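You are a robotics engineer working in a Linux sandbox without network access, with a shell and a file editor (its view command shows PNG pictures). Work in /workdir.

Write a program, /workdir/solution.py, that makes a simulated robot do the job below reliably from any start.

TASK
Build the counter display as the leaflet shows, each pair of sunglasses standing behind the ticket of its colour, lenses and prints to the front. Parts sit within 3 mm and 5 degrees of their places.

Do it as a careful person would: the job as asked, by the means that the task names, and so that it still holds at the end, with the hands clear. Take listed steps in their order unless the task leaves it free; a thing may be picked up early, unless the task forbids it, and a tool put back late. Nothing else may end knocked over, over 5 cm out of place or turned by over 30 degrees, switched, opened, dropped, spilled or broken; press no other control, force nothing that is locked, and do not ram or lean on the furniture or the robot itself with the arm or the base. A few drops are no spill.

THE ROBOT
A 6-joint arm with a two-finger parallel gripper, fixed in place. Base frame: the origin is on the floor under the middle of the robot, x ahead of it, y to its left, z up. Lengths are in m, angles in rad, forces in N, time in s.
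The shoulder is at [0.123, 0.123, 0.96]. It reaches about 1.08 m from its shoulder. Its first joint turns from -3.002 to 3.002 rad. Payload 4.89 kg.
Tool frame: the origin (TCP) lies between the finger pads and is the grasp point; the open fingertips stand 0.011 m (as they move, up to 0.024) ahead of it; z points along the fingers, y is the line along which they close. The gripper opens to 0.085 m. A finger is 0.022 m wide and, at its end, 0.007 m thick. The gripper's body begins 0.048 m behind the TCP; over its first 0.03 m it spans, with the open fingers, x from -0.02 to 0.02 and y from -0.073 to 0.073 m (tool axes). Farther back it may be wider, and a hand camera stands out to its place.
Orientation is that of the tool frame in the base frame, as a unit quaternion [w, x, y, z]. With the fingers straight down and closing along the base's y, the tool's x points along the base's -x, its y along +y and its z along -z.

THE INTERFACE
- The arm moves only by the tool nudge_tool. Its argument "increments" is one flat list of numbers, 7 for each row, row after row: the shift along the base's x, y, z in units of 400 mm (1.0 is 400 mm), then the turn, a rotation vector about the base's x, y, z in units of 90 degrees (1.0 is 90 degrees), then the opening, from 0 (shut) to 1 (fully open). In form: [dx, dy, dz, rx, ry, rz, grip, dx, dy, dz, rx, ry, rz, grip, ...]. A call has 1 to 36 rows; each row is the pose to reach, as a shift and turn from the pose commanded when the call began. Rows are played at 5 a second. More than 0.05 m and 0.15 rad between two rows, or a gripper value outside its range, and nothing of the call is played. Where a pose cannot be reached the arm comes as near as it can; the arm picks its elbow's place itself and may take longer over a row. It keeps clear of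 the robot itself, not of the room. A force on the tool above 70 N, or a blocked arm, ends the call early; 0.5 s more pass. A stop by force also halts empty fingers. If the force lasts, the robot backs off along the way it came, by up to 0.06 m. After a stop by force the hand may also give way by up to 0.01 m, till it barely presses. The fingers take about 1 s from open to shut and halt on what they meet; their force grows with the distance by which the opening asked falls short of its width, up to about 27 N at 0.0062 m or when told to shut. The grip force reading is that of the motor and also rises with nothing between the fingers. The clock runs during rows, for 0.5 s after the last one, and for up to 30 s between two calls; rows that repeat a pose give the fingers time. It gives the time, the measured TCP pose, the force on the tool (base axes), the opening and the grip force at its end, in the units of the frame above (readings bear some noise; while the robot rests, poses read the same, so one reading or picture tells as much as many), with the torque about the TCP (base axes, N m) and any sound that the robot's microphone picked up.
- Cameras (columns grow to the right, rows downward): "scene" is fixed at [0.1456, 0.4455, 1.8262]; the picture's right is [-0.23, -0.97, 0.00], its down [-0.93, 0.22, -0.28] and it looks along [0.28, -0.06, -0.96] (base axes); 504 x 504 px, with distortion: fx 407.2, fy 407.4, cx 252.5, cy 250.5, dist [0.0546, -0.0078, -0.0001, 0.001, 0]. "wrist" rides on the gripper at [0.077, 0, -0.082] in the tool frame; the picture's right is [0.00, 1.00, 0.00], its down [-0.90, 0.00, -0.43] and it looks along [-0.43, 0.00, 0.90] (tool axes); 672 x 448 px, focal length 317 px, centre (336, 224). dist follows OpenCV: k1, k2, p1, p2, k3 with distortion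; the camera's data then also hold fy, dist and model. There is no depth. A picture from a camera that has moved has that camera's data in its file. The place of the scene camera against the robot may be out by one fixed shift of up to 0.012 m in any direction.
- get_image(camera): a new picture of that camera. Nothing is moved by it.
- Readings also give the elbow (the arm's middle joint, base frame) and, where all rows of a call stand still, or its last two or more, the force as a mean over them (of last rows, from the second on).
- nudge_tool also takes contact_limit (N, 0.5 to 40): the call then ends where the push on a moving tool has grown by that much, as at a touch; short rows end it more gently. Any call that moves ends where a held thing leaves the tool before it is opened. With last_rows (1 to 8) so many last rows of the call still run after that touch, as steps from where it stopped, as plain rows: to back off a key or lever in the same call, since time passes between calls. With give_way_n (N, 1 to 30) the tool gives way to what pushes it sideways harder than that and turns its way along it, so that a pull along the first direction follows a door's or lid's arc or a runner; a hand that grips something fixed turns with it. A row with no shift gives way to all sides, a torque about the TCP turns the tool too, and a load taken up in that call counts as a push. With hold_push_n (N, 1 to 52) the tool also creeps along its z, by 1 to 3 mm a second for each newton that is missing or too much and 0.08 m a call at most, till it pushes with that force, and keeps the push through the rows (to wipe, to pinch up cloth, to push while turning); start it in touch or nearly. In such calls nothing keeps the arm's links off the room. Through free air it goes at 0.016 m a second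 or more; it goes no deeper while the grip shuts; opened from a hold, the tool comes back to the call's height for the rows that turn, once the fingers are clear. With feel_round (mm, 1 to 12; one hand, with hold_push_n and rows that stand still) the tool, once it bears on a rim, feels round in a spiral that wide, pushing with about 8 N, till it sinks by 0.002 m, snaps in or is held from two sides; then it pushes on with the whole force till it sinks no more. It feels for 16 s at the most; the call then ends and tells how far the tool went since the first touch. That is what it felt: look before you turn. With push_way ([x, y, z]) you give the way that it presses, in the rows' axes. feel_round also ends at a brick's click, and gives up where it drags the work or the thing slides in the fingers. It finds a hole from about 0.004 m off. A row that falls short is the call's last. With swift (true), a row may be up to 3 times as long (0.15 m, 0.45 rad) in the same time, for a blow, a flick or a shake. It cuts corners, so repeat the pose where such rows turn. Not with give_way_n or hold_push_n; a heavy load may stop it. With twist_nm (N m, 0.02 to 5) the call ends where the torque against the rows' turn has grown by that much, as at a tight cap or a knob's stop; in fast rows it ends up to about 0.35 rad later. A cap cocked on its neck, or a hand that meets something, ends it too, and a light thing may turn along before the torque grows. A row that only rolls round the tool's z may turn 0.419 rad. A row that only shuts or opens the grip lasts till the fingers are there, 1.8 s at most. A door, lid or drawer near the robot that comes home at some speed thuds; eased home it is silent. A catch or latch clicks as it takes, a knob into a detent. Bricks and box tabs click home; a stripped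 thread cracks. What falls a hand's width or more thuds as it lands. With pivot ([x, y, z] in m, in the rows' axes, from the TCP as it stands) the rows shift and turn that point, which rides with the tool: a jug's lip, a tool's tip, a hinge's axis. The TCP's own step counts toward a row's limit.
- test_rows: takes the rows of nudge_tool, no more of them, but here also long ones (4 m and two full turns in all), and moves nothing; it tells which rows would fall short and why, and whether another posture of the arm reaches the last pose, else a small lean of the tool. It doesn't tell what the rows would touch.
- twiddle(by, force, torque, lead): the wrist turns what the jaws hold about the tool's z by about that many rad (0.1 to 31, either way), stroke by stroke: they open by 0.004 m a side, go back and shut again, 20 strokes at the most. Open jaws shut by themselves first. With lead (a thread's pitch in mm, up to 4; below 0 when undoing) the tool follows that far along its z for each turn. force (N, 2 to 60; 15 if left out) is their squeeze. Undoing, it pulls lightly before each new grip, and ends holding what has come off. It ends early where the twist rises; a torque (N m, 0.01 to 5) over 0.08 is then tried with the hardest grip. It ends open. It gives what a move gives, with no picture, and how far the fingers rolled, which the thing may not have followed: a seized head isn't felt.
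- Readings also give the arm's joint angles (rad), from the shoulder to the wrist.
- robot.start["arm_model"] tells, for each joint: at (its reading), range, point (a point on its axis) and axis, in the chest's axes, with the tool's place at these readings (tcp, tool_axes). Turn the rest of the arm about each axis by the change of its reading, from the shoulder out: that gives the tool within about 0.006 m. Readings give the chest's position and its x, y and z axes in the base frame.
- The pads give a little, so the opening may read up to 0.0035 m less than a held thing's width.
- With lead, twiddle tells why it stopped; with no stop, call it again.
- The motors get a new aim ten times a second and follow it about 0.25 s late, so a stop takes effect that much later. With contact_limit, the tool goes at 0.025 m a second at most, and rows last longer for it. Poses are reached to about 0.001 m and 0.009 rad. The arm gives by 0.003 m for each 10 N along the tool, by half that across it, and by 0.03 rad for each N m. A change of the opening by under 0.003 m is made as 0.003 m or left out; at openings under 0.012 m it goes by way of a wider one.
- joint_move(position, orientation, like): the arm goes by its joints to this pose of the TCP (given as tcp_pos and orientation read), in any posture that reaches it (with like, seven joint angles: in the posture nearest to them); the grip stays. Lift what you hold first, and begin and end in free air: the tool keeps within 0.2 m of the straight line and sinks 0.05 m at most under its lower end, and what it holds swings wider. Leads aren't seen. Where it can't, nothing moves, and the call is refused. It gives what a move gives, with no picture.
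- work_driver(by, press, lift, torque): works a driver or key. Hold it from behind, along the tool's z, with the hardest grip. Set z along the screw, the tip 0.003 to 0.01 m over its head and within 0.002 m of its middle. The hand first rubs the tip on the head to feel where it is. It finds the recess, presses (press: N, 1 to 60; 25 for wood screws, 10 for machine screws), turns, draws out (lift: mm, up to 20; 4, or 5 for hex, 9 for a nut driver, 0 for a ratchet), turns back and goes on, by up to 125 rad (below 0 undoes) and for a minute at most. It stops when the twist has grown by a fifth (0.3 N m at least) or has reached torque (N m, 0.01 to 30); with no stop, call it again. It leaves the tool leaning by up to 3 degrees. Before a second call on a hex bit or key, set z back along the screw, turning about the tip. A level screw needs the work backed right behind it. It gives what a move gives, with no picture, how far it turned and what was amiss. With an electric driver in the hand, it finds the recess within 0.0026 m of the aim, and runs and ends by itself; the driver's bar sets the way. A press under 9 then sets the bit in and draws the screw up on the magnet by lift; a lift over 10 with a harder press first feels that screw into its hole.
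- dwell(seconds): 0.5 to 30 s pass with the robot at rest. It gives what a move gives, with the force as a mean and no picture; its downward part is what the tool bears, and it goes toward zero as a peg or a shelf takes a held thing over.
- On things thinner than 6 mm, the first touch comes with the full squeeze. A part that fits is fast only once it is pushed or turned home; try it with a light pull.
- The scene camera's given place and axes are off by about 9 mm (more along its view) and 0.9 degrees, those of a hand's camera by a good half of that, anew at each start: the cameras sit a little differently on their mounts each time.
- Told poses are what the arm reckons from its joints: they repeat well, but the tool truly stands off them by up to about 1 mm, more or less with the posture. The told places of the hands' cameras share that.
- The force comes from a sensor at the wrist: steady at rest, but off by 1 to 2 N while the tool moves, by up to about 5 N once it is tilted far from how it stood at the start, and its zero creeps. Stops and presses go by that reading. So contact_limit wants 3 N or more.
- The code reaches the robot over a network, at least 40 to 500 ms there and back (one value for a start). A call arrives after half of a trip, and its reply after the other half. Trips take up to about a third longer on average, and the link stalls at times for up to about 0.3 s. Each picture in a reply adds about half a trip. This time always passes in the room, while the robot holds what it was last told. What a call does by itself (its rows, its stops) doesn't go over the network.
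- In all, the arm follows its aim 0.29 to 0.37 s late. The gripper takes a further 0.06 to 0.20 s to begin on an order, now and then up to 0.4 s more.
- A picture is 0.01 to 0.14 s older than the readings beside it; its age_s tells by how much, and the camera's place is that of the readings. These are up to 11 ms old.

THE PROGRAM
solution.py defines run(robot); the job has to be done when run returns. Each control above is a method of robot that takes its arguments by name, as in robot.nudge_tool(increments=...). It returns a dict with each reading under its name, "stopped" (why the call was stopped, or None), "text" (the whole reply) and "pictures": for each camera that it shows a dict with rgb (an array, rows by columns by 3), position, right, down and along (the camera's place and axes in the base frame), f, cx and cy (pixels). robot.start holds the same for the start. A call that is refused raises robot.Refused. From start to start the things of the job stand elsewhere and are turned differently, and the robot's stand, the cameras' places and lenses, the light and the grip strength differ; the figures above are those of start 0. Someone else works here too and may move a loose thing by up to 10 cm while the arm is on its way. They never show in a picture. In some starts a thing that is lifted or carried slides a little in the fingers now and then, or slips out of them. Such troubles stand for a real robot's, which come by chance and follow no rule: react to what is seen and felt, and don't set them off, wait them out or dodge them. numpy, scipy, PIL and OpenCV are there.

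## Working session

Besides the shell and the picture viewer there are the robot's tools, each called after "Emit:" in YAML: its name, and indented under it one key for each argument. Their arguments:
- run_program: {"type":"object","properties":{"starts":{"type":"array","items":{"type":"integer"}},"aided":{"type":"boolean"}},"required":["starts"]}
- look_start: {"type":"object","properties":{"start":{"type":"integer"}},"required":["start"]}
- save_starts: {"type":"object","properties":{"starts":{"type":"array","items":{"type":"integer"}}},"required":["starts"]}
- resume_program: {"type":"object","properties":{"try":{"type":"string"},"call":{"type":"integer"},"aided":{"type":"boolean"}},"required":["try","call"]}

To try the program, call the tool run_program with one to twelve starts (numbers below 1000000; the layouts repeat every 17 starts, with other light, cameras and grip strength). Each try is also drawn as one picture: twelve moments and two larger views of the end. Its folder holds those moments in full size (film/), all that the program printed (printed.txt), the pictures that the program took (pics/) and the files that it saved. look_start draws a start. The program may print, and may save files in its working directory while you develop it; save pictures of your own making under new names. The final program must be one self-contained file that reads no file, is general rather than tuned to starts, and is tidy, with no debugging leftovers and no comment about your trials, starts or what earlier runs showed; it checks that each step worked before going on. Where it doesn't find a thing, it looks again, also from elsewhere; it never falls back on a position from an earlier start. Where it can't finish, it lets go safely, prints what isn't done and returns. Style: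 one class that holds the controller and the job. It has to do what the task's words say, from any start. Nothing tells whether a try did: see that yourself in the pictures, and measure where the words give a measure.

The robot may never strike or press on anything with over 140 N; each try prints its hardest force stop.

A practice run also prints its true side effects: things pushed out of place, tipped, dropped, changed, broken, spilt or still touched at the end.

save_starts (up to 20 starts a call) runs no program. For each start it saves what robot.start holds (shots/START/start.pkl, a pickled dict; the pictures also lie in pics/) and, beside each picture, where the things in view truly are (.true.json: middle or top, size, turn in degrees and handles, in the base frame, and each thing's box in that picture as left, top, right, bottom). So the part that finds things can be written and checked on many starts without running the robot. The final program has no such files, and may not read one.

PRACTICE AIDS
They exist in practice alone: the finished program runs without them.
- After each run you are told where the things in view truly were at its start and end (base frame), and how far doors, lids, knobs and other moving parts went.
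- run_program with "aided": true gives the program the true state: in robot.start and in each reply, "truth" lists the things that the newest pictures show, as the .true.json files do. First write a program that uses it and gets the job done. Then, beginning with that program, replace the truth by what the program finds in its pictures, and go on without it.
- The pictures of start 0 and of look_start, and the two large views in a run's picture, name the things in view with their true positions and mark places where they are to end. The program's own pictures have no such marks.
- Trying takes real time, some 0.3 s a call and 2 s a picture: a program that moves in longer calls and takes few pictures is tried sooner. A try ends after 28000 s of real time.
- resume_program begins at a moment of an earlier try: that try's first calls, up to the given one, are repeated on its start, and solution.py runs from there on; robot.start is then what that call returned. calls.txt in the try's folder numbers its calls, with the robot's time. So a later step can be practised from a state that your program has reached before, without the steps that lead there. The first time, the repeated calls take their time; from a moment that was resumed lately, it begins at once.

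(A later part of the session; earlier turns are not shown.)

```bash
cd /workdir && cat part2.py
```

```text
class DisplayBuilder:
    """The arm's controller, its eyes and the job."""

    def __init__(self, robot):
        self.robot = robot
        self.eye = MOUNT.copy()
        self.table = TABLE_GUESS
        self.things, self.fixtures, self.seats = [], [], []
        self.base = self.held = self.grip = None
        self.opening = 85.0
        self.take_reading(robot.start)
        self.measure_arm(robot.start)

    # ------------------------------------------------------------ the arm

    def take_reading(self, reading):
        self.reading = reading
        self.tool = np.eye(4)
        self.tool[:3, :3] = Rotation.from_quat(np.roll(reading["orientation"], -1)).as_matrix()
        self.tool[:3, 3] = np.array(reading["tcp_pos"]) * 1000
        self.gap = reading["finger_gap"] * 1000
        self.force = np.array(reading["ft_force"])

    def measure_arm(self, start):
        model = start["arm_model"]
        p = np.array(model["point"] + [model["tcp"]]) * 1000
        side = np.array(model["axis"][1])
        flat = p - np.outer(p @ side, side)
        self.arm = Record(root=p[0] + np.array(start["chest position"]) * 1000, offset=(p[6] - p[0]) @ side,
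                          upper=np.linalg.norm(flat[3] - flat[1]), fore=np.linalg.norm(flat[4] - flat[3]),
                          wrist=np.linalg.norm(np.cross(p[7] - p[5], model["axis"][6])),
                          hand=(p[7] - p[5]) @ model["axis"][6], roll=model["range"][6][1] - 0.12)

    def bearing(self, T):
        return np.arctan2(T[..., 1, 3] - self.arm.root[1], T[..., 0, 3] - self.arm.root[0])

    def posture(self, T):
        """Where the joints stand for tool poses T, the reach to spare, and the last joint's angle."""
        arm, z = self.arm, T[..., :3, 2]
        hub = T[..., :3, 3] - arm.hand * z - arm.root
        q = np.arctan2(hub[..., 1], hub[..., 0]) - np.arcsin(np.minimum(arm.offset / np.hypot(hub[..., 0], hub[..., 1]), 1))
        side = np.stack([-np.sin(q), np.cos(q), 0 * q], -1)
        link = np.cross(z, side)
        link /= np.linalg.norm(link, axis=-1, keepdims=True)
        wrist = hub - arm.wrist * link - arm.offset * side
        span = np.linalg.norm(wrist, axis=-1, keepdims=True)
        ahead = np.minimum((span ** 2 + arm.upper ** 2 - arm.fore ** 2) / (2 * span), arm.upper)
        elbow = (wrist * ahead + np.cross(wrist, side) * np.sqrt(arm.upper ** 2 - ahead ** 2)) / span
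        back, bend = -T[..., :3, 0], wrist + arm.offset * side
        joints = [hub, hub - 25 * z, bend, bend - 25 * link, wrist, wrist - 20 * side]
        joints += [wrist + s * (elbow - wrist) for s in (0.2, 0.4, 0.6)]
        return Record(joints=np.stack(joints, -2) + arm.root, spare=arm.upper + arm.fore - 5 - span[..., 0],
                      roll=np.arctan2((np.cross(link, back) * z).sum(-1), (link * back).sum(-1)))

    def reaches(self, T, margin=0.0):
        posture = self.posture(T)
        return (posture.spare > margin) & (abs(posture.roll) < self.arm.roll)

    def within_reach(self, T):
        """The poses, each drawn in toward the robot as far as the arm needs."""
        T = np.array(T)
        for _ in range(6):
            inward = (self.arm.root - T[..., :3, 3]) * (1, 1, 0)
            inward /= np.linalg.norm(inward, axis=-1, keepdims=True)
            T[..., :3, 3] += inward * np.maximum(-self.posture(T).spare, 0)[..., None]
        return T

    def between(self, A, B, step=15.0):
        """Poses from A to B, with the wrist rolling the way that its joint allows."""
        ends = np.array([A, B])
        roll, bearing = self.posture(ends).roll, self.bearing(ends)
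        level = [pose(yaw=-b) @ T @ turn("z", -r) for T, b, r in zip(ends, bearing, roll)]
        lean = rotvec(level[1] @ inv(level[0]))
        swing = np.linalg.norm(lean) + abs(roll[1] - roll[0] - bearing[1] + bearing[0])
        n = int(max(apart(A, B), 150 * swing) / step) + 1
        s = np.arange(1, n + 1)[:, None] / n
        spin = np.eye(6)[5]
        path = (twist(spin * (bearing[0] + s * (bearing[1] - bearing[0]))) @ twist(s * np.r_[0, 0, 0, lean]) @ level[0]
                @ twist(spin * (roll[0] + s * (roll[1] - roll[0]))))
        path[:, :3, 3] = A[:3, 3] + s * (B[:3, 3] - A[:3, 3])
        return path

    def paced(self, A, path, pace):
        """Rows from A along a path of close poses, so many mm each."""
        path = np.concatenate([[A], path])
        moves = np.c_[np.diff(path[:, :3, 3], axis=0), rotvec(path[1:] @ inv(path[:-1]))]
        cost = np.maximum(np.linalg.norm(moves[:, :3], axis=1), np.linalg.norm(moves[:, 3:], axis=1) / 0.003) / pace
        clock = np.r_[0, np.cumsum(cost + 1e-9)]
        rows = []
        for t in np.linspace(0, clock[-1], int(clock[-1]) + 2)[1:]:
            i = min(np.searchsorted(clock, t), len(moves)) - 1
            part = moves[i] * (t - clock[i]) / (clock[i + 1] - clock[i])
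            rows.append(twist(np.r_[0, 0, 0, part[3:]]) @ path[i])
            rows[-1][:3, 3] = path[i, :3, 3] + part[:3]
        return rows

    def play(self, poses, **options):
        """Plays the poses as rows; tells whether all of them ran."""
        origin = self.tool
        for first in range(0, len(poses), 36):
            chunk = np.array(poses[first:first + 36])
            rows = np.c_[(chunk[:, :3, 3] - origin[:3, 3]) / 400, rotvec(chunk @ inv(origin)) / (np.pi / 2),
                         np.full(len(chunk), np.clip(self.opening / 85, 0, 1))]
            try:
                self.take_reading(self.robot.nudge_tool(increments=rows.ravel().tolist(), **options))
            except self.robot.Refused as refusal:
                raise Setback(f"a move was refused: {refusal}")
            DBG.move(self, chunk[-1], options)
            if self.held and self.gap < 0.6 * self.held.width - 1.5:
                part, self.held = self.held, None
                part.T, part.astray = self.tool @ self.grip, True
                raise Setback(f"the {part.form.name} left the fingers")
            if self.reading["stopped"] or "out of reach" in self.reading["text"]:
                return False
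            origin = chunk[-1]
        return True

    def move(self, goal, pace=20.0, **options):
        """Goes straight to the goal."""
        rows = self.paced(self.tool, self.between(self.tool, goal), pace)
        return self.play(rows + rows[-1:] * 2, **options)

    def set_opening(self, opening):
        self.opening = opening
        self.play([self.tool] * 3)

    def clearance(self, poses, gap, things, load=None):
        """How near the hand, the arm and a load come to the things and fixtures, at each of the poses."""
        boxes = [solids(t.T, t.form.boxes) for t in things] + self.fixtures
        B, b = (np.concatenate(part) for part in zip(*boxes))
        own = np.tile(np.eye(4), (len(poses), 9, 1, 1))
        own[..., :3, 3] = self.posture(poses).joints
        bodies = [solids(poses, hand_boxes(gap)), (own, np.full((9, 3), 42.0))]
        if load is not None:
            bodies.append(solids(poses @ self.grip, load.form.boxes))
        least = np.full(len(poses), 60.0)
        for A, a in bodies:
            lo, hi = A[..., :3, 3].reshape(-1, 3).min(0), A[..., :3, 3].reshape(-1, 3).max(0)
            extent = (abs(B[:, :3, :3]) @ b[..., None])[..., 0] + np.linalg.norm(a, axis=1).max() + 30
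            near = ((B[:, :3, 3] + extent > lo) & (B[:, :3, 3] - extent < hi)).all(1)
            if near.any():
                least = np.minimum(least, gaps(A, a, B[near], b[near]).min(-1))
        return least

    def travel(self, goal, opening=None):
        """Goes to the goal on the lowest way that is free, and arrives with that opening."""
        start, best = self.tool, None
        if opening is not None and self.clearance(start[None], opening, self.things)[0] > 10:
            self.opening = opening
        gap = self.gap if self.held else max(self.gap, self.opening)
        things = [t for t in self.things if t is not self.held]
        ends = np.array([start, goal])
        at_ends = self.clearance(ends, gap, things, self.held)
        for rise, pull in [(None, 0)] + sorted(itertools.product((0, 30, 70, 120, 180, 250), (0, 120, 240)), key=sum):
            stops = [start, goal]
            if rise is not None:
                tops = [raised(T, ends[:, 2, 3].max() + rise - T[2, 3]) for T in ends]
                drawn = [shifted(T, pose(yaw=self.bearing(T))[:3, 0] * -min(pull, max(self.radius(T) - 480, 0))) for T in tops]
                stops[1:1] = [tops[0], *drawn, tops[1]] if pull else tops
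            legs = [self.within_reach(self.between(A, B)) for A, B in zip(stops, stops[1:]) if apart(A, B) + angle(A, B) > 0.01]
            legs = legs or [goal[None]]
            path = np.concatenate(legs)
            away = [np.linalg.norm(path[:, :2, 3] - T[:2, 3], axis=1) + 100 * angle(path, T) for T in ends]
            needed = np.minimum(18, np.minimum(*(c - 1.5 + 0.25 * d for c, d in zip(at_ends, away))))
            margin = (self.clearance(path, gap, things, self.held) - needed).min()
            if best is None or margin > best[0]:
                best = margin, legs
            if margin >= 0:
                break
        DBG("travel", rise, pull, best[0], at_ends)
        if best[0] < -12:
            raise Setback("no free way was found")
        rows = [start]
        for leg in best[1]:
            rows += self.paced(rows[-1], leg, 35.0 if self.held else 45.0) + [leg[-1]]
        if not self.play(rows[1:] + rows[-1:]) and apart(self.tool, goal) > 10:
            raise Setback("the arm was stopped on its way")
        if opening not in (None, self.opening):
            self.set_opening(opening)

    def radius(self, T):
        return np.linalg.norm(T[:2, 3] - self.arm.root[:2])

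    def viewpoint(self, target, distance, heading, pitch=0.0, roll=0.0):
        """The tool pose from which the hand camera shows the target beside the fingers."""
        T = pose(*target, heading) @ turn("x", roll) @ turn("y", -pitch) @ DOWN
        return T @ inv(self.eye @ turn("x", 6 * DEG) @ pose(z=distance))

    def look(self, target, distance, heading=None, pitch=5 * DEG, roll=0.0):
        """Takes a picture of the target from about there, or from as near to there as is free and within reach."""
        heading = self.bearing(pose(*target)) if heading is None else heading
        options = sorted(itertools.product((0, 40, 80, 130, 190), (0, 10, 20, 30)), key=lambda o: o[0] + 5 * o[1])
        poses = np.array([self.viewpoint(target, distance + more, heading, pitch + lean * DEG, roll) for more, lean in options])
        drawn = self.within_reach(poses)
        room = self.clearance(drawn, 85, [t for t in self.things if t is not self.held], self.held)
        cost = np.arange(len(poses)) + 0.3 * apart(poses, drawn) + 5 * np.maximum(25 - room, 0)
        self.travel(drawn[np.argmin(cost)], None if self.held else 85.0)
        return self.picture()

    # ------------------------------------------------------------ the eyes

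    def picture(self, camera="wrist"):
        return self.make_view(self.robot.get_image(camera=camera)["pictures"][camera], camera == "wrist")

    def make_view(self, picture, on_hand):
        told = np.eye(4)
        told[:3, :3] = Rotation.from_matrix(np.array([picture[k] for k in ("right", "down", "along")]).T).as_matrix()
        told[:3, 3] = np.array(picture["position"]) * 1000
        rgb = picture["rgb"].astype(np.float32)
        view = Record(rgb=rgb, smooth=cv2.GaussianBlur(rgb, (0, 0), 0.6), f=picture["f"], dist=picture.get("dist"),
                      centre=np.array([picture["cx"], picture["cy"]]) - 0.5, slopes={}, tones={}, told=told, tool=None,
                      hand=hand_boxes(self.gap)[:14])
        if on_hand:
            self.tool[:3, :3] = (told @ inv(MOUNT))[:3, :3]
            view.tool = self.tool.copy()
            if self.held:
                self.held.T = self.tool @ self.grip
        DBG.view(self, view)
        return view

    def camera(self, view):
        return view.told if view.tool is None else view.tool @ self.eye

    def project(self, view, T, P):
        """The pixels of points in the frame T, and which of them the picture shows past the fingers."""
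        C = apply(inv(self.camera(view)) @ T, P)
        uv = pixels(view, C)
        return uv, (C[..., 2] > 20) & in_picture(view, uv) & (sample(self.past_fingers(view), uv) > 0.9)

    def past_fingers(self, view):
        """A mask of the pixels that the fingers leave free."""
        if "free" not in view.tones:
            mask = view.tones["free"] = np.ones(view.rgb.shape[:2], np.float32)
            for lo, hi in view.hand[:10] + [[-1.5], [1.5]] if view.tool is not None else ():
                uv = pixels(view, apply(inv(self.eye), list(itertools.product(*zip(lo, hi)))))
                cv2.fillConvexPoly(mask, cv2.convexHull(np.clip(uv, -9999, 9999).astype(np.int32)), 0)
        return view.tones["free"]

    def tone(self, view, name):
        """How much each pixel looks like that material."""
        if name not in view.tones:
            tint = tints(view.smooth) - self.cast
            bare = (abs(tint[::3, ::3, :2]).max(2) < 0.04) & (abs(tint[::3, ::3, 2]) < 0.5)
            tint[..., 2] -= np.median(tint[::3, ::3, 2][bare]) if bare.sum() > 500 else 0
            lo, hi = np.transpose(TONES[name]).astype(np.float32)
            soft = 0.04 + 0.4 * np.minimum(abs(lo), abs(hi))
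            soft[2] = 0.19
            view.tones[name] = np.clip(np.minimum(tint - lo, hi - tint) / soft + 0.5, 0, 1).prod(2).astype(np.float32)
        return view.tones[name]

    def visible(self, view, form, T, others=()):
        """The edge points of a shape at T that a view shows, with their pixels and normals."""
        camera = self.camera(view)
        M = inv(camera) @ T
        P, D = outline(form, inv(M)[:3, 3])
        C = apply(M, P)
        uv = pixels(view, C)
        along = pixels(view, apply(M, P + D)) - uv
        length = np.linalg.norm(along, axis=1)
        ok = (C[:, 2] > 20) & in_picture(view, uv) & (length * C[:, 2] / view.f > 0.15)
        screens = [(T, form.screens, -0.25), (view.tool, view.hand, 1.5)]
        for U, boxes, margin in screens + [(thing.T, thing.form.boxes, 0.5) for thing in others]:
            back = inv(U)
            ok[ok] = ~hidden(apply(back, camera[:3, 3]), apply(back @ T, P[ok]), boxes, margin)
        along = along[ok] / length[ok, None]
        return P[ok], uv[ok], along[:, ::-1] * (-1, 1)

    def search(self, form, T, views, spans, steps, others=(), about=None):
        """The pose on a grid round T (shifts and turns in the frame 'about', else its own) that the edges bear out best."""
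        about = T if about is None else about
        axes = [np.arange(-round(a / b), round(a / b) + 1) * b if a else [0] for a, b in zip(spans, steps)]
        poses = about @ twist(np.array(list(itertools.product(*axes)))) @ inv(about) @ T
        total, count = np.zeros(len(poses)), 0
        for view in views:
            P, _, normal = self.visible(view, form, T, others)
            P, normal = (a[::len(a) // 160 + 1] for a in (P, normal))
            if len(P) < 5:
                continue
            M = (inv(self.camera(view)) @ poses).astype(np.float32)
            C = P.astype(np.float32) @ M[:, :3, :3].transpose(0, 2, 1) + M[:, None, :3, 3]
            blur = float(np.clip(round(0.9 * steps[0] * view.f / np.median(C[0, :, 2])) / 2, 1, 6))
            weights = np.c_[normal[:, 0] ** 2, 2 * normal[:, 0] * normal[:, 1], normal[:, 1] ** 2].astype(np.float32)
            S = sample(slopes(view, blur), pixels(view, C))
            across = np.maximum((S * weights).sum(-1), 0)
            strength = np.sqrt(np.maximum(2 * across - S[..., 0] - S[..., 2], 0))
            total += (strength / (strength + 0.08)).sum(1)
            count += len(P)
        return (poses[np.argmax(total)], total.max() / count) if count else (T, 0.0)

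    def adjust(self, sightings, sigma, reaches=(3, 2, 2, 1.5)):
        """Fits x, of spread sigma, so that shapes lie on the pictures' edges.

        A sighting holds a view, a shape, the shape's pose in that camera's frame as a function of x,
        and the things that may hide it.
        """
        sigma = np.add(sigma, 1e-6)
        x = np.zeros(len(sigma))
        for reach in reaches:
            rows = []
            for view, form, place, others in sightings:
                P, uv, normal = self.visible(view, form, self.camera(view) @ place(x), others)
                if len(P):
                    offset, strength = edge_offsets(view, uv, normal, reach)
                    nudged = np.array([place(x + e) for e in np.diag(sigma * 1e-3)])
                    moved = pixels(view, P @ nudged[:, :3, :3].transpose(0, 2, 1) + nudged[:, None, :3, 3])
                    rows.append(np.c_[-offset, ramp(strength, 0.02, 0.1), ((moved - uv) * normal).sum(2).T / 1e-3])
            if not rows:
                return Record(x=x, good=0.0, count=0, spread=sigma)
            rows = np.vstack(rows)
            r, trust, J, u = rows[:, 0], rows[:, 1], rows[:, 2:], np.zeros(len(x))
            for _ in range(4):
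                w = trust / (1 + ((r + J @ u) / (0.3 * reach)) ** 2) ** 2
                H = (J.T * w) @ J + np.eye(len(x))
                u = -np.linalg.solve(H, J.T @ (w * r) + x / sigma)
            x, r = x + u * sigma, r + J @ u
        return Record(x=x, good=np.mean((abs(r) < 0.47 * reach) & (trust > 0.2)), count=len(r),
                      spread=np.sqrt(np.diag(inv(H))) * sigma)

    def fit(self, form, T, views, sigma, others=(), about=None):
        """The pose near T, within the spreads sigma in the frame 'about' or its own, that fits the views' edges."""
        about = T if about is None else about
        rest = inv(about) @ T
        scale = np.clip(0.8 * views[-1].f / apart(self.camera(views[-1]), T @ pose(z=form.size[2])), 1, 1.6)
        result = self.adjust([(view, form, lambda x, M=inv(self.camera(view)) @ about: M @ twist(x) @ rest, others)
                              for view in views], sigma, np.array([3, 2, 2, 1.5]) * scale)
        result.T = about @ twist(result.x) @ rest
        DBG.fit(self, form, result, views, others)
        return result

    def fit_colour(self, colour, T, views, span):
        """The pose near T on the table at which the views show most of a pair of sunglasses in its colour."""
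        points, x = GLASSES.P[GLASSES.R > 0], np.zeros(3)

        def at(x):
            return pose(x[0], x[1], 0, x[2] / 60) @ pose(yaw=yaw_of(T), z=T[2, 3]) @ tumble

        tumble, spot = inv(pose(*T[:3, 3], yaw_of(T))) @ T, pose(*T[:2, 3])
        for blur in (3.0, 1.5):
            shown = []
            for view in views:
                M, ok = inv(self.camera(view)) @ spot, self.project(view, spot @ at(x), points)[1]
                if ok.sum() > 20:
                    width = blur * view.f / np.median(apply(M @ at(x), points[ok])[:, 2])
                    shown.append((view, M, points[ok], cv2.GaussianBlur(self.tone(view, colour), (0, 0), width)))
            if not shown:
                return T, 0.0

            def cover(x):
                return np.concatenate([sample(image, pixels(v, apply(M @ at(x), P))) for v, M, P, image in shown]).mean()

            x = minimize(lambda x: 0.002 * x @ x / span ** 2 - cover(x), x, method="L-BFGS-B", options=dict(eps=0.1, maxiter=25)).x
        return spot @ at(x), cover(x)

    def plan_map(self, views, images, frame, size, cell):
        """The views' images laid onto the level plane of a frame, and averaged."""
        X, Y = np.meshgrid(*[np.arange(-s / 2, s / 2, cell) for s in size])
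        P = apply(frame, np.stack([X, Y, 0 * X], -1).reshape(-1, 3))
        total, weight = np.zeros(len(P), np.float32), np.zeros(len(P), np.float32)
        for view, image in zip(views, images):
            eye = self.camera(view)[:3, 3]
            uv, ok = self.project(view, np.eye(4), P)
            w = ((eye[2] - frame[2, 3]) / np.linalg.norm(P[ok] - eye, axis=1)) ** 4
            total[ok] += w * sample(image, uv[ok])
            weight[ok] += w
        return (total / np.maximum(weight, 0.02)).reshape(X.shape)

    def bars(self, form, views, images, frame, size, count):
        """Poses and scores of the places on the table, within a rectangle, that look most like a shape from above."""
        cell = 2.0 if form.bar[0] < 50 else 4.0
        frame = pose(*frame[:2, 3], self.table, yaw_of(frame))
        found = find_bars(self.plan_map(views, images, raised(frame, form.level), size, cell), cell, *form.bar, count)
        return [(frame @ pose(c * cell - size[0] / 2, r * cell - size[1] / 2, 0, yaw), score) for c, r, yaw, score in found]

    def best_views(self, views, form, T, count=3):
        """The views that show most of a thing, and from closest."""
        def worth(view):
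            return self.project(view, T, form.P[::5])[1].mean() ** 2 / apart(self.camera(view), T)
        return sorted(views, key=worth)[-count:]

    def refine(self, form, T, views, colour=None, others=(), span=8.0):
        """Fits a thing that stands on the table near T, whichever way round it is turned."""
        flips = [T, T @ pose(yaw=np.pi)] if form.sided else [T]
        if form is GLASSES:
            flips = [U for U, cover in (self.fit_colour(colour, U, views, span) for U in flips) if cover > 0.25]
            if not flips:
                return Record(T=T, good=0.0, count=0)
            span = 4.0
        radius = form.size[:2].max() / 2
        spans, steps = (span, span, 0, 0, 0, min(span / radius, np.pi / 4)), (2, 2, 1, 1, 1, min(2 / radius, 0.15))
        T = max((self.search(form, U, views, spans, steps, others) for U in flips), key=lambda r: r[1])[0]
        return self.fit(form, T, views, (3, 3, 0.5, 0.002, 0.002, 3 / radius), others)

    def find(self, form, views, frame, size, count, colour=None, others=()):
        """Up to so many things of one form that stand on the table within a rectangle, the surest first."""
        found = []
        for T, score in self.bars(form, views, [self.tone(v, colour or form.tone) for v in views], frame, size, count + 8):
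            if score > 0.15 and len(found) < count + 2 and not any(overlap(form, T, other) for other in others):
                seen = self.refine(form, T, self.best_views(views, form, T), colour, others)
                if self.convincing(form, seen):
                    found.append(thing_at(form, seen.T, colour, worth=seen.good * score))
        kept = []
        for thing in sorted(found, key=lambda thing: -thing.worth):
            if not any(overlap(form, thing.T, other) for other in kept):
                kept.append(thing)
        return kept[:count]

    @staticmethod
    def convincing(form, seen):
        return seen.count >= 20 and seen.good > (0.38 if form is GLASSES else 0.45)

    def lettered(self, thing, view):
        """Whether the long face of a thing that the view shows bears a print, and whether that is its front."""
        front = apply(inv(thing.T), self.camera(view)[:3, 3])[1] < 0
        half, low, high = thing.form.lettering
        X, Z = np.meshgrid(np.arange(-half, half, 0.5), np.arange(low, high, 0.5))
        uv, ok = self.project(view, thing.T, np.stack([X, 0 * X + thing.form.size[1] * (0.5 - front), Z], -1))
        face = np.log(sample(view.smooth, uv)[:, ok.all(0)] + 30)
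        if face.shape[1] < 20:
            raise Setback(f"the {thing.form.name}'s face is out of sight")
        contrast = (cv2.GaussianBlur(face, (0, 0), 1.0) - cv2.blur(face, (21, 1))).std((0, 1)).max()
        DBG("lettering", thing.form.name, thing.colour, contrast, front)
        return contrast > 0.04, front
```

```bash
cd /workdir && cat part3.py
```

```text
    # ------------------------------------------------------------ taking stock

    def spot_base(self, view, frame, size):
        """The base's rough pose, from the colour of its wood."""
        tint = tints(view.smooth)
        usual = np.median(tint[tint[..., 2] > np.percentile(tint[..., 2], 60)], axis=0)
        wood = ramp(tint[..., 0] - usual[0], 0.08, 0.25) * ramp(tint[..., 2] - usual[2], -1.8, -1.4)
        return self.bars(BASE, [view], [wood.astype(np.float32)], frame, size, 1)[0][0]

    def calibrate(self, scene):
        """Looks at the base from several sides and finds its pose, the table's colour and the hand camera's true mount."""
        rough = self.spot_base(scene, pose(600, 300), (1200, 1800))
        heading = yaw_of(rough) + np.sign(rough[:2, 1] @ (rough[:2, 3] - self.arm.root[:2])) * np.pi / 2
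        self.fixtures = [solids(pose(*rough[:3, 3], heading - np.pi / 2), np.array([block(2000, 700, -50, 150)]))]
        views, sightings = [], []
        for swing, pitch, roll, distance in ((0, -5, 0, 340), (-90, -5, 0, 330), (-30, -5, 30, 300), (0, 30, 0, 300),
                                             (30, -5, -30, 300), (90, -5, 0, 330), (0, 0, 0, 270)):
            view = self.look(apply(rough, (0, 0, 22)), distance, heading + swing * DEG, pitch * DEG, roll * DEG)
            if not views:
                rough = self.spot_base(view, rough, (600, 450))
            tries = [self.search(BASE, rough @ pose(yaw=flip), [view], (20, 20, 24, 0, 0, 3 * DEG), (4, 4, 8, 1, 1, 1.5 * DEG))
                     for flip in ((0,) if views else (0, np.pi))]
            tries = [self.search(BASE, T, [view], (4, 4, 6, 0, 0, DEG), (1, 1, 2, 1, 1, 0.5 * DEG)) for T, _ in tries]
            seen = self.fit(BASE, max(tries, key=lambda t: t[1])[0], [view], (5, 5, 5, 0.02, 0.02, 0.02))
            view.slopes.clear()
            if seen.good > 0.55:
                views.append(view)
                sightings.append(inv(self.camera(view)) @ seen.T)
                rough = pose(*seen.T[:3, 3], yaw_of(seen.T))
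        if len(views) < 5:
            raise Setback("the base was not found")

        def misses(x):
            return np.concatenate([(pixels(v, apply(inv(v.tool @ self.eye @ twist(x[4:])) @ rough @ pose(*x[:4]), BASE.P[::20]))
                                    - pixels(v, apply(M, BASE.P[::20]))).ravel() for v, M in zip(views, sightings)])

        x = least_squares(misses, np.zeros(10), x_scale=(5, 5, 5, 0.02, 5, 5, 5, 0.01, 0.01, 0.01), loss="soft_l1").x
        self.eye = self.eye @ twist(x[4:])
        self.base = thing_at(BASE, rough @ pose(*x[:4]))
        self.table, self.heading, self.things = self.base.T[2, 3], heading, [self.base]
        around = np.array([a + s * np.subtract(b, a) for a, b in rim(400, 224, 0) for s in np.linspace(0, 1, 30)])
        shown = [(view, *self.project(view, self.base.T, around)) for view in views]
        self.cast = np.median(np.vstack([tints(sample(view.smooth, uv[ok])) for view, uv, ok in shown]), axis=0)
        return views

    def fit_mount(self, things, views):
        """Refines the hand camera's mount, the table's height and the poses of things that rest on it, all at once."""
        def rest(x, i):
            return things[i].T @ pose(x[7 + 3 * i], x[8 + 3 * i], x[6], x[9 + 3 * i])

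        for thing in things:
            thing.T = pose(*thing.T[:2, 3], self.table, yaw_of(thing.T))
        x = self.adjust([(view, thing.form, lambda x, v=view, i=i: inv(v.tool @ self.eye @ twist(x[:6])) @ rest(x, i), ())
                         for view in views for i, thing in enumerate(things)],
                        (5, 5, 5, 0.01, 0.01, 0.01, 3) + (5, 5, 0.02) * len(things), (5, 4, 3, 2, 1.5)).x
        self.eye, self.table = self.eye @ twist(x[:6]), self.table + x[6]
        for i, thing in enumerate(things):
            thing.T = rest(x, i)

    def read_leaflet(self, bench):
        """Finds the leaflet's plan; gives its pose and the colour that it shows over each post."""
        for across in (130, 20, 240, -100, -220):
            view = self.look(apply(bench, (across, 195, 45)), 310, self.heading, 30 * DEG)
            tries = [T if T[:2, 0] @ bench[:2, 0] > 0 else T @ pose(yaw=np.pi) for T, _ in
                     self.bars(PLAN, [view], [self.tone(view, "wood")], bench @ pose(across, 230), (500, 220), 4)]
            T, score = max((self.search(PLAN, T, [view], (16, 20, 0, 0, 0, 0.2), (2, 2, 1, 1, 1, 0.03)) for T in tries),
                           key=lambda t: t[1])
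            seen = self.fit(PLAN, T, [view], (3, 3, 1, 0.02, 0.005, 0.03))
            if seen.good > 0.7 and seen.count > 0.6 * len(PLAN.P):
                break
        else:
            raise Setback("the leaflet's plan was not found")
        view = self.look(apply(seen.T, (0, 0, 45)), 220, yaw_of(seen.T) + np.pi / 2, 35 * DEG)
        T = self.fit(PLAN, seen.T, [view], (3, 3, 1, 0.02, 0.005, 0.03)).T @ SHEET
        spots = [(x, y) for y in (-56, 16) for x in (-85, 85)]
        patch = np.array([(x, y, 0) for x in range(-70, 71, 2) for y in range(-12, 13, 2)])
        tint = np.array([tints(sample(view.smooth, self.project(view, T, (patch + (*spot, 0)) * PLAN_SCALE)[0]))[:, :2].mean(0)
                         for spot in spots])
        hue = dict(zip(COLOURS, np.array([(0.9, 0.45), (0.2, -1), (-0.4, 0.9), (-0.85, -0.5)])))
        order = max(itertools.permutations(COLOURS), key=lambda names: sum(t @ hue[n] for t, n in zip(tint, names)))
        DBG("plan", order, tint - tint.mean(0))
        return T, dict(zip(spots, order))

    def fill_racks(self, views):
        """Finds the parts that stand in the racks."""
        for rack in [t for t in self.things if t.form in (POST_RACK, TICKET_RACK, STAND)]:
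            if any(t.on is rack for t in self.things):
                continue
            slots = {POST_RACK: [[(form, pose(x, 0, 6, np.pi / 2)) for form in (UPRIGHT, TALL_POST, SHORT_POST)]
                                 for x in range(-125, 126, 50)],
                     TICKET_RACK: [[(TICKET, pose(x, 0, 5))] for x in (-90, -30, 30, 90)],
                     STAND: [[(MIRROR, pose(z=6))]]}[rack.form]
            for slot in slots:
                parts = [thing_at(form, rack.T @ at, None, rack, slot=at) for form, at in slot]
                part, seen = max(((part, self.fit_seated(part, self.best_views(views, part.form, part.T))) for part in parts),
                                 key=lambda pair: pair[1].good)
                if seen.good > 0.5 or part.form is MIRROR:
                    part.T = seen.T
                    if part.form is TICKET:
                        strip = [(x, 0, 22) for x in range(-14, 15, 2)]
                        shown = [(v, *self.project(v, part.T, strip)) for v in self.best_views(views, TICKET, part.T)]
                        part.colour = max(COLOURS, key=lambda c: sum(sample(self.tone(v, c), uv)[ok].sum() for v, uv, ok in shown))
                    self.things.append(part)

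    def fit_seated(self, part, views, span=1.0):
        """Fits a part that stands in a hole or slot, where it may lean."""
        others = self.around(part)
        T = part.on.T @ part.slot
        about = T @ pose(z=7)
        if part.form is MIRROR:
            T = self.search(MIRROR, T, views, (3, 0, 0, 0.07, 0, 0.012), (1, 1, 1, 0.007, 1, 0.012), others, about)[0]
            return self.fit(MIRROR, T, views, (1, 0.5, 0.5, 0.02, 0.001, 0.01), others, about)
        step = min(1 / part.form.size[2], 0.04)
        lean = 0.08 if part.form is TICKET else 0.02
        T = self.search(part.form, T, views, (span, span, 0, lean, 0.02, 0), (1, 1, 1, step, step, 1), others, about)[0]
        return self.fit(part.form, T, views, (0.6, 0.6, 0.4, lean / 2, 0.01, 0.02), others, about)

    def around(self, thing):
        return [t for t in self.things if t is not thing and apart(t.T, thing.T) < 330]

    def missing(self):
        wanted = [(POST_RACK, None, 1), (TICKET_RACK, None, 1), (STAND, None, 1), (HEADER, None, 1), (CRADLE, None, 4),
                  *((GLASSES, colour, 1) for colour in COLOURS), (UPRIGHT, None, 2), (TALL_POST, None, 2), (MIRROR, None, 1),
                  *((TICKET, colour, 1) for colour in COLOURS), (SHORT_POST, None, 2)]
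        counts = [(form, colour, n - sum(t.form is form and t.colour == colour for t in self.things)) for form, colour, n in wanted]
        return [entry for entry in counts if entry[2] > 0]

    def take_stock(self):
        """Calibrates the camera, reads the leaflet and finds every part."""
        scene = self.make_view(self.robot.start["pictures"]["scene"], False)
        self.move(raised(self.tool, max(0, self.table + 290 - self.tool[2, 3])))
        try:
            views = self.calibrate(scene)
        except Setback:
            self.travel(self.within_reach(pose(380, -150, self.table + 320) @ DOWN))
            views = self.calibrate(self.picture("scene"))
        bench = pose(*self.base.T[:3, 3], self.heading - np.pi / 2)
        self.fixtures = [solids(bench, np.array([block(2000, 700, -50, 0), block(700, 330, 0, 215, 560, -100),
                                                 block(700, 700, 0, 190, -560, 0), block(700, 370, 0, 215, 560, 200)]))]
        sheet, colours = self.read_leaflet(bench)
        self.fixtures.append(solids(sheet, LEAFLET))
        stations = ((-400, 80, 20), (-420, -150, 20), (-130, -190, 0), (130, -190, 0), (330, -150, 0), (520, -130, -20), (420, 70, -20))
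        for shift, pitch in ((0, 5), (90, 20), (-70, -10)):
            views += [self.look(apply(bench, (u + shift * np.sign(u), v, 20)), 400, self.heading + swing * DEG, pitch * DEG)
                      for u, v, swing in stations]
            for stage in ((POST_RACK, TICKET_RACK, STAND, HEADER, CRADLE), (GLASSES, SHORT_POST)):
                for form, colour, count in self.missing():
                    if form in stage:
                        self.things += self.find(form, views, bench @ pose(0, -20), (1300, 720), count, colour, self.things)
                if STAND in stage:
                    self.fit_mount([t for t in self.things if t.form in (BASE, POST_RACK, TICKET_RACK, HEADER, CRADLE)], views)
                    self.fill_racks(views)
                for view in views:
                    view.slopes.clear()
            if not self.missing():
                break
        else:
            raise Setback("not found: " + ", ".join(f"{colour or ''} {form.name}".strip() for form, colour, _ in self.missing()))
        across = np.concatenate([apply(inv(bench) @ t.T, t.form.P)[:, 0] for t in self.things])
        self.fixtures = [solids(raised(bench, self.table - bench[2, 3]),
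                                np.array([block(2000, 800, -50, -6), block(400, 800, 0, 220, across.max() + 290),
                                          block(400, 800, 0, 120, across.min() - 320)])), solids(sheet, LEAFLET)]
        self.list_seats(colours)
        DBG("stock", [(t.form.name, t.colour, (inv(bench) @ t.T)[:2, 3].round()) for t in self.things])

    def list_seats(self, colours):
        """The seats in the leaflet's order.

        Each tells its step, its part, the seats beneath it, its pose on the base, how deep the part goes in,
        the rims that take it, and how far in front of it the hand stops to see these.
        """
        def seat(step, form, on, at, depth, aside, rims=None, colour=None):
            self.seats.append(Record(step=step, form=form, on=on, at=at, depth=depth, aside=aside, colour=colour, part=None,
                                     mouth=rims and mouth(rims)))
            return self.seats[-1]

        uprights = [seat(1, UPRIGHT, [], pose(x, 74, 6), 16, 28, rim(20.6, 14.6, 14.8)) for x in (-75, 75)]
        mirror = seat(2, MIRROR, uprights, pose(0, 74, 22), 150, 22)
        seat(3, HEADER, uprights + [mirror], pose(0, 74, 160), 12, 45)
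        posts = {(x, y): seat(4, form, [], pose(x, y, 6), 16, 28, rim(16.6, 16.6, 14.8))
                 for form, y in ((TALL_POST, 16), (SHORT_POST, -56)) for x in (-85, 85)}
        cradles = {spot: seat(5 + (spot[1] > 0), CRADLE, [posts[spot]], posts[spot].at @ pose(0, -6, posts[spot].form.boxes[0, 1, 2]),
                              10, 55) for spot in colours}
        for spot, cradle in cradles.items():
            seat(7, TICKET, [cradle], cradle.at @ pose(0, -19.5, 15), 7, 15, rim(36.6, 3.6, 6.2), colours[spot])
        for spot, cradle in cradles.items():
            seat(8, GLASSES, [cradle], cradle.at @ pose(0, 6, 16), 6, 0, None, colours[spot])

    # ------------------------------------------------------------ keeping track

    def shift(self, thing, T):
        """Notes a thing's new pose; what stands on it goes along."""
        change = T @ inv(thing.T)
        for other in self.things:
            if other is thing or other.on is thing:
                other.T = change @ other.T

    def locate(self, thing, views, trust=True):
        """Finds a thing that stands on the table again, also if it was moved; tells whether it is in sight."""
        others = self.around(thing)
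        seen = self.refine(thing.form, thing.T, views, thing.colour, others, 4.0)
        if self.convincing(thing.form, seen):
            if trust or apart(seen.T, thing.T) > 4:
                self.shift(thing, seen.T)
            return True
        found = self.find(thing.form, views, thing.T, np.add(thing.form.bar[0], (260, 260)), 1, thing.colour,
                          [t for t in others if t.on is not thing])
        DBG("moved?", thing.form.name, thing.colour, seen.good, seen.count, [apart(f.T, thing.T) for f in found])
        for match in found:
            turned = not thing.form.sided and match.T[:2, 0] @ thing.T[:2, 0] < 0
            self.shift(thing, match.T @ pose(yaw=np.pi * turned))
        return bool(found)

    def sight(self, part):
        """Looks at a part and its neighbours, until the part is found."""
        carrier = part.on or part
        for distance, swing, pitch in ((230, 0, 5), (340, 0, 5), (330, -50, 15), (330, 50, -10)):
            top = apply(part.T, (0, 0, 0.7 * part.form.size[2]))
            view = self.look(top, distance, self.bearing(part.T) + swing * DEG, pitch * DEG)
            found = self.locate(carrier, [view])
            for other in self.things:
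                if other.on is None and other is not carrier and self.project(view, other.T, other.form.P)[1].mean() > 0.8:
                    self.locate(other, [view], trust=False)
            if found and part.on:
                seen = self.fit_seated(part, [view])
                found = self.convincing(part.form, seen) or part.form is MIRROR
                part.T = seen.T if found else part.T
            if found:
                return view
        raise Setback(f"the {part.form.name} was not found")

    def read_front(self, part):
        """Turns a part's own frame so that its print is on the front."""
        heading = yaw_of(part.T) + np.sign(part.T[:2, 1] @ (part.T[:2, 3] - self.arm.root[:2])) * np.pi / 2
< truncated lines 235-262 >
...in self.things if t is not part and t not in supports]).min()
        if supports:
            boxes = [np.concatenate(p) for p in zip(*(solids(t.T, t.form.boxes) for t in supports))]
            room = min(room, gaps(*solids(T, hand_boxes(gap)), *boxes).min() + 4)
        spare = self.posture(ends).spare.min()
        return np.inf if room < 1.5 or T[2, 3] < self.table else 40 / room + 0.1 * max(25 - spare, 0)

    def plan_grasp(self, part, seat):
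        """The best grasp for taking a part from where it is to its seat, or None."""
        best = None
        goals = [self.base.T @ seat.at @ pose(yaw=2 * np.pi * k / part.form.turns) for k in range(part.form.turns)]
        lift = 30 + (part.on.form.size[2] - part.slot[2, 3] if part.on else 0)
        for cost, G, width in self.grasps(part.form):
            if best and cost + 1.4 > best.cost:
                break
            if not self.reaches(part.T @ G):
                continue
            supports = [self.base] + [s.part for s in seat.on if s.form is CRADLE]
            placing, k = min((self.approach_cost(goal @ G, width + 7, part, supports, seat.depth + 8), k)
                             for k, goal in enumerate(goals))
            if best and cost + placing > best.cost or np.isinf(placing):
                continue
            for slack, toll in ((22, 0), (14, 1), (8, 3)):
                total = cost + placing + toll + self.approach_cost(part.T @ G, width + slack, part, [part.on] if part.on else [], lift)
                if np.isfinite(total) and (best is None or total < best.cost):
                    best = Record(cost=total, G=G, width=width, opening=width + slack, lift=lift,
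                                  turn=pose(yaw=2 * np.pi * k / part.form.turns))
        DBG("grasp", part.form.name, best and (best.cost, best.G[:3, 3], np.degrees(np.arccos(-best.G[2, 2])), best.opening))
        return best

    def pick(self, part, grasp, first_view):
        """Takes a part and lifts it clear."""
        above = self.headroom(part, part.T @ grasp.G, grasp.opening) + 22
        self.travel(self.within_reach(raised(part.T @ grasp.G, above)), grasp.opening)
        view = self.picture()
        if part.on:
            seen = self.fit(part.form, part.T, [view], (1.2, 1.2, 0.3, 0.004, 0.004, 0.02), self.around(part))
        else:
            seen = self.fit(part.form, part.T, [view], (2, 2, 0.3, 0, 0, 4 / part.form.size[0]), self.around(part))
        DBG("pregrasp", seen.good, seen.count, seen.x[:3], np.degrees(seen.x[3:]))
        if not self.convincing(part.form, seen) and part.form is not MIRROR:
            raise Setback(f"the {part.form.name} is no longer where it was")
        part.T = seen.T
        T = part.T @ grasp.G
        self.move(self.within_reach(raised(T, above - 14)), 8.0)
        if not self.move(T, 4.0, contact_limit=8) and apart(self.tool, T) > 2:
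            self.move(self.within_reach(raised(T, above)))
            raise Setback(f"the fingers met something on their way round the {part.form.name}")
        self.set_opening(0)
        DBG("gripped", self.gap, grasp.width, self.force, (inv(T) @ self.tool)[:3, 3])
        if not grasp.width - 5 < self.gap < grasp.width + 3 or self.gap < 0.6 * grasp.width - 1:
            self.set_opening(grasp.opening)
            self.move(self.within_reach(raised(T, above)))
            raise Setback(f"the fingers missed the {part.form.name}")
        self.held, self.grip, part.width = part, inv(grasp.G), grasp.width
        self.grip[:3, 3] -= (inv(T) @ self.tool)[:3, 3] * (1, 0, 1)
        up = part.T[:3, 2] if part.on else np.array([0, 0, 1.0])
        part.on = None
        self.move(shifted(self.tool, up * grasp.lift), 6.0)

    @staticmethod
    def headroom(part, T, opening):
        """How far the tool has to rise from T for its fingertips to pass the part's top."""
        return apply(part.T, part.form.P)[:, 2].max() - apply(T, [(x, 0, fingertip(opening)) for x in (-11, 11)])[:, 2].min()

    def fit_held(self, views):
        """Measures how the part sits in the fingers, where it may have slid or swung."""
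        part, form = self.held, self.held.form
        views = [Record(**dict(vars(view), tool=self.tool)) for view in views]
        pads = self.tool @ pose(z=fingertip(part.width) - 9)
        sigma = (1.5, 0.5, 1.0, 0.003, 0.015, 0.003)
        seen = self.fit(form, self.tool @ self.grip, views, sigma, (), pads)
        step = 1 / np.linalg.norm(apply(inv(pads) @ seen.T, form.P)[:, ::2], axis=1).max()
        stay = self.search(form, seen.T, views, (0,) * 6, (1,) * 6)[1]
        T, score = self.search(form, seen.T, views, (8, 0, 8, 0, 0.2, 0), (1, 1, 1, 1, 1.5 * step, 1), (), pads)
        slid = self.fit(form, T, views, sigma, (), pads)
        D = inv(pads) @ slid.T @ inv(seen.T) @ pads
        DBG("held", form.name, seen.good, seen.count, seen.x[:3], np.degrees(seen.x[3:]), "wide", stay, score, slid.good, D[:3, 3], np.degrees(rotvec(D))[1])
        if score > stay + 0.08 and slid.good > seen.good:
            seen = slid
        if self.convincing(form, seen):
            self.grip = inv(self.tool) @ seen.T
        part.T = self.tool @ self.grip

    def measure_seat(self, seat, view):
        """The pose that a part takes in its seat, from what the picture shows of the base and of the parts beneath."""
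        seen = self.fit(BASE, self.base.T, [view], (1.5, 1.5, 0.5, 0, 0, 0.004), self.around(self.base))
        DBG("base", seen.good, seen.count, seen.x[:3], np.degrees(seen.x[5]))
        if self.convincing(BASE, seen):
            self.shift(self.base, seen.T)
        elif seen.count >= 40:
            return None
        goal = self.base.T @ seat.at
        offsets = []
        for below in (s for s in seat.on if s.form is not MIRROR):
            part = below.part
            if part.form is CRADLE:
                seen = self.fit(CRADLE, part.T, [view], (0.7, 0.7, 0.4, 0.002, 0.002, 0.015), self.around(part))
            else:
                seen = self.fit(part.form, part.T, [view], (0.7, 0.7, 0.3, 0.01, 0.01, 0.015), self.around(part))
            DBG("carrier", part.form.name, seen.good, seen.count, (inv(self.base.T @ below.at) @ seen.T)[:3, 3], np.degrees(rotvec(inv(self.base.T @ below.at) @ seen.T)))
            if self.convincing(part.form, seen):
                part.T = seen.T
            if part.form is CRADLE:
                goal = part.T @ inv(below.at) @ seat.at
                goal = pose(*goal[:3, 3], yaw_of(goal))
            else:
                top = (0, 0, part.form.size[2])
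                offsets.append(apply(part.T, top) - apply(self.base.T @ below.at, top))
        if offsets:
            goal = shifted(goal, np.mean(offsets, axis=0) * (1, 1, 0))
        if seat.mouth:
            T = self.search(seat.mouth, goal, [view], (1.5, 1.5, 0, 0, 0, 0), (0.5, 0.5, 1, 1, 1, 1), [self.held])[0]
            seen = self.fit(seat.mouth, T, [view], (1, 1, 0, 0, 0, 0.006), [self.held])
            DBG("mouth", seen.good, seen.count, (inv(goal) @ seen.T)[:3, 3], np.degrees(seen.x[5]))
            if seen.count >= 30 and seen.good > 0.6:
                goal = seen.T
        return goal

    def insert(self, seat, goal, offsets):
        """Lowers the held part into its seat, trying beside the aim where it lands on the rim; tells whether it went in.

        A ticket is only set down, as a push would tip its cradle.
        """
        home = goal @ inv(self.grip)
        floor, limit = {TICKET: (0.5, 4), GLASSES: (-3, 4)}.get(seat.form, (-6, 8))
        for offset in offsets:
            aim = shifted(home, goal[:3, :2] @ offset)
            self.move(raised(aim, seat.depth + 3), 4.0)
            self.move(raised(aim, seat.depth + 1.5), 4.0, contact_limit=limit)
            heights = np.r_[np.arange(seat.depth + 1, max(seat.depth - 12, 8), -1.2), np.arange(seat.depth - 12, 8, -4),
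                            np.arange(floor, min(8, seat.depth + 1), 1.0)[::-1], floor]
            self.play([raised(aim, h) for h in heights], contact_limit=limit)
            left = self.tool[2, 3] - home[2, 3]
            DBG("insert", offset, left, self.force, (inv(goal) @ self.tool @ self.grip)[:3, 3])
            if left < min(0.35 * seat.depth + 0.5, 8):
                return True
            self.move(raised(self.tool, seat.depth + 3 - left), 4.0)
        return False

    def place(self, seat, grasp):
        """Carries the held part to its seat, puts it in and lets go."""
        part = self.held
        self.fit_held([self.picture()])
        for offsets in AIMS:
            self.travel(raised(self.base.T @ pose(0, -seat.aside) @ seat.at @ grasp.turn @ inv(self.grip), seat.depth + 8))
            views = [self.picture()]
            self.fit_held(views)
            goal = self.measure_seat(seat, views[0])
            if goal is None:
                self.sight(self.base)
                continue
            if seat.aside:
                self.move(raised(goal @ grasp.turn @ inv(self.grip), seat.depth + 8), 10.0)
                self.fit_held(views + [self.picture()])
            if self.insert(seat, goal @ grasp.turn, offsets):
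                break
            self.move(raised(self.tool, 5), 4.0)
        else:
            raise Setback(f"the {seat.form.name} did not go into its seat")
        part.T, part.on, part.slot, self.held = self.tool @ self.grip @ inv(grasp.turn), self.base, seat.at, None
        self.set_opening(max(part.width + 7, 13))
        self.move(self.within_reach(raised(self.tool, self.headroom(part, self.tool, self.opening) + 18)), 8.0)
        lean = 0.003 if part.form in (CRADLE, HEADER, GLASSES) else 0.01
        seen = self.fit(part.form, goal, [self.picture()], (1.5, 1.5, 0.7, lean, lean, 0.02), self.around(part))
        DBG("placed", part.form.name, seen.good, seen.count, (inv(self.base.T @ seat.at) @ seen.T)[:3, 3], np.degrees(rotvec(inv(self.base.T @ seat.at) @ seen.T)))
        part.T, seat.part = seen.T if self.convincing(part.form, seen) else goal, part

    def draw_near(self, thing, distance):
        """Draws the base or a cradle toward the robot, with the fingertips behind the base or in the cradle's recess."""
        side = np.sign(thing.T[:2, 1] @ (self.arm.root[:2] - thing.T[:2, 3]))
        start, others = thing.T, [t for t in self.things if t is not thing]
        wall, top, depth = (-95 * side, 22, 12) if thing is self.base else (6 + 16.5 * side, 22, 4.5)
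        for tilt, flip in itertools.product((10, 20, 30, 40, 50), (1, -1)):
            hook = pose(0, wall - side * (depth * np.tan(tilt * DEG) + 4), top - depth, flip * side * 90 * DEG)
            T = start @ hook @ turn("y", flip * tilt * DEG) @ DOWN @ pose(-11 * flip, 0, -fingertip(60))
            way = np.array([raised(T, 35), raised(T, 15)] + [shifted(T, start[:3, 1] * side * d) for d in np.linspace(0, distance + 4, 8)])
            self.grip = inv(T) @ start
            if self.reaches(way, 3).all() and self.clearance(way, 60, others, None if thing is self.base else thing).min() > 3:
                break
        else:
            raise Setback(f"the {thing.form.name} cannot be drawn within reach")
        DBG("draw", distance, tilt, flip)
        self.travel(way[0], 60.0)
        seen = self.fit(thing.form, start, [self.picture()], (2, 2, 0.3, 0, 0, 0.02), self.around(thing))
        if not self.convincing(thing.form, seen):
            raise Setback(f"the {thing.form.name} is no longer where it was")
        way = seen.T @ inv(start) @ way
        self.move(way[2], 3.0, contact_limit=5)
        self.move(way[-1], 4.0, contact_limit=25)
        DBG("drawn", self.force, (inv(way[-1]) @ self.tool)[:3, 3])
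        self.shift(thing, seen.T @ pose(0, side * distance))
        self.move(shifted(self.tool, start[:3, 1] * side * -3), 3.0)
        self.move(self.within_reach(raised(self.tool, 45)), 8.0)

    def bring_base_within_reach(self):
        """Draws the base nearer, by less than 5 cm, where the arm cannot lift a part over its seat."""
        origin = self.base.T
        for _ in range(3):
            spare = min(self.posture(np.array([raised(self.base.T @ seat.at @ G, seat.depth + 8) for cost, G, _ in
                                               self.grasps(seat.form) if cost < 4])).spare.max() for seat in self.seats[:4])
            distance = min(7 - 1.1 * spare, 46 - apart(origin, self.base.T))
            DBG("spare", spare)
            if spare > 2 or distance < 3:
                return
            self.draw_near(self.base, distance)
            self.sight(self.base)

    def bring_cradle_within_reach(self, part, seat):
        side = np.sign(part.T[:2, 1] @ (self.arm.root[:2] - part.T[:2, 3]))
        start = part.T
        for distance in range(15, 200, 15):
            part.T = start @ pose(0, side * distance)
            if self.plan_grasp(part, seat):
                break
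        part.T = start
        self.draw_near(part, distance + 8)

    def fill(self, seat):
        """Brings a part of the right kind to a seat."""
        parts = [t for t in self.things if t.form is seat.form and t.colour == seat.colour and all(s.part is not t for s in self.seats)]
        part = min(parts, key=lambda t: self.radius(t.T))
        DBG("=====", seat.form.name, seat.colour, seat.at[:3, 3])
        DBG.state(self)
        if part.astray:
            self.look(part.T[:3, 3] * (1, 1, 0) + (0, 0, self.table), 330)
            raise GeneratorExit
        view = self.sight(part)
        if part.form.lettering:
            self.read_front(part)
        grasp = self.plan_grasp(part, seat)
        if grasp is None and part.form is CRADLE:
            self.bring_cradle_within_reach(part, seat)
            view = self.sight(part)
            grasp = self.plan_grasp(part, seat)
        if grasp is None:
            raise Setback(f"no grasp was found for the {part.form.name}")
        self.pick(part, grasp, view)
        self.place(seat, grasp)

    def inspect(self):
        for swing in (-45, 45):
            self.look(apply(self.base.T, (0, 0, 80)), 330, self.heading + swing * DEG, 45 * DEG)

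    def build(self):
        try:
            if not self.seats:
                self.take_stock()
                DBG.state(self)
            if not self.seats[0].part:
                self.bring_base_within_reach()
            for seat in self.seats:
                for attempt in range(3):
                    try:
                        if not seat.part:
                            self.fill(seat)
                        break
                    except Setback as setback:
                        DBG("SETBACK", setback)
                        if self.held or attempt == 2:
                            raise
            DBG.state(self)
            self.inspect()
        except Setback as setback:
            print("Not done:", setback)
        except GeneratorExit:
            print("astray")


def run(robot):
    DisplayBuilder(robot).build()
```

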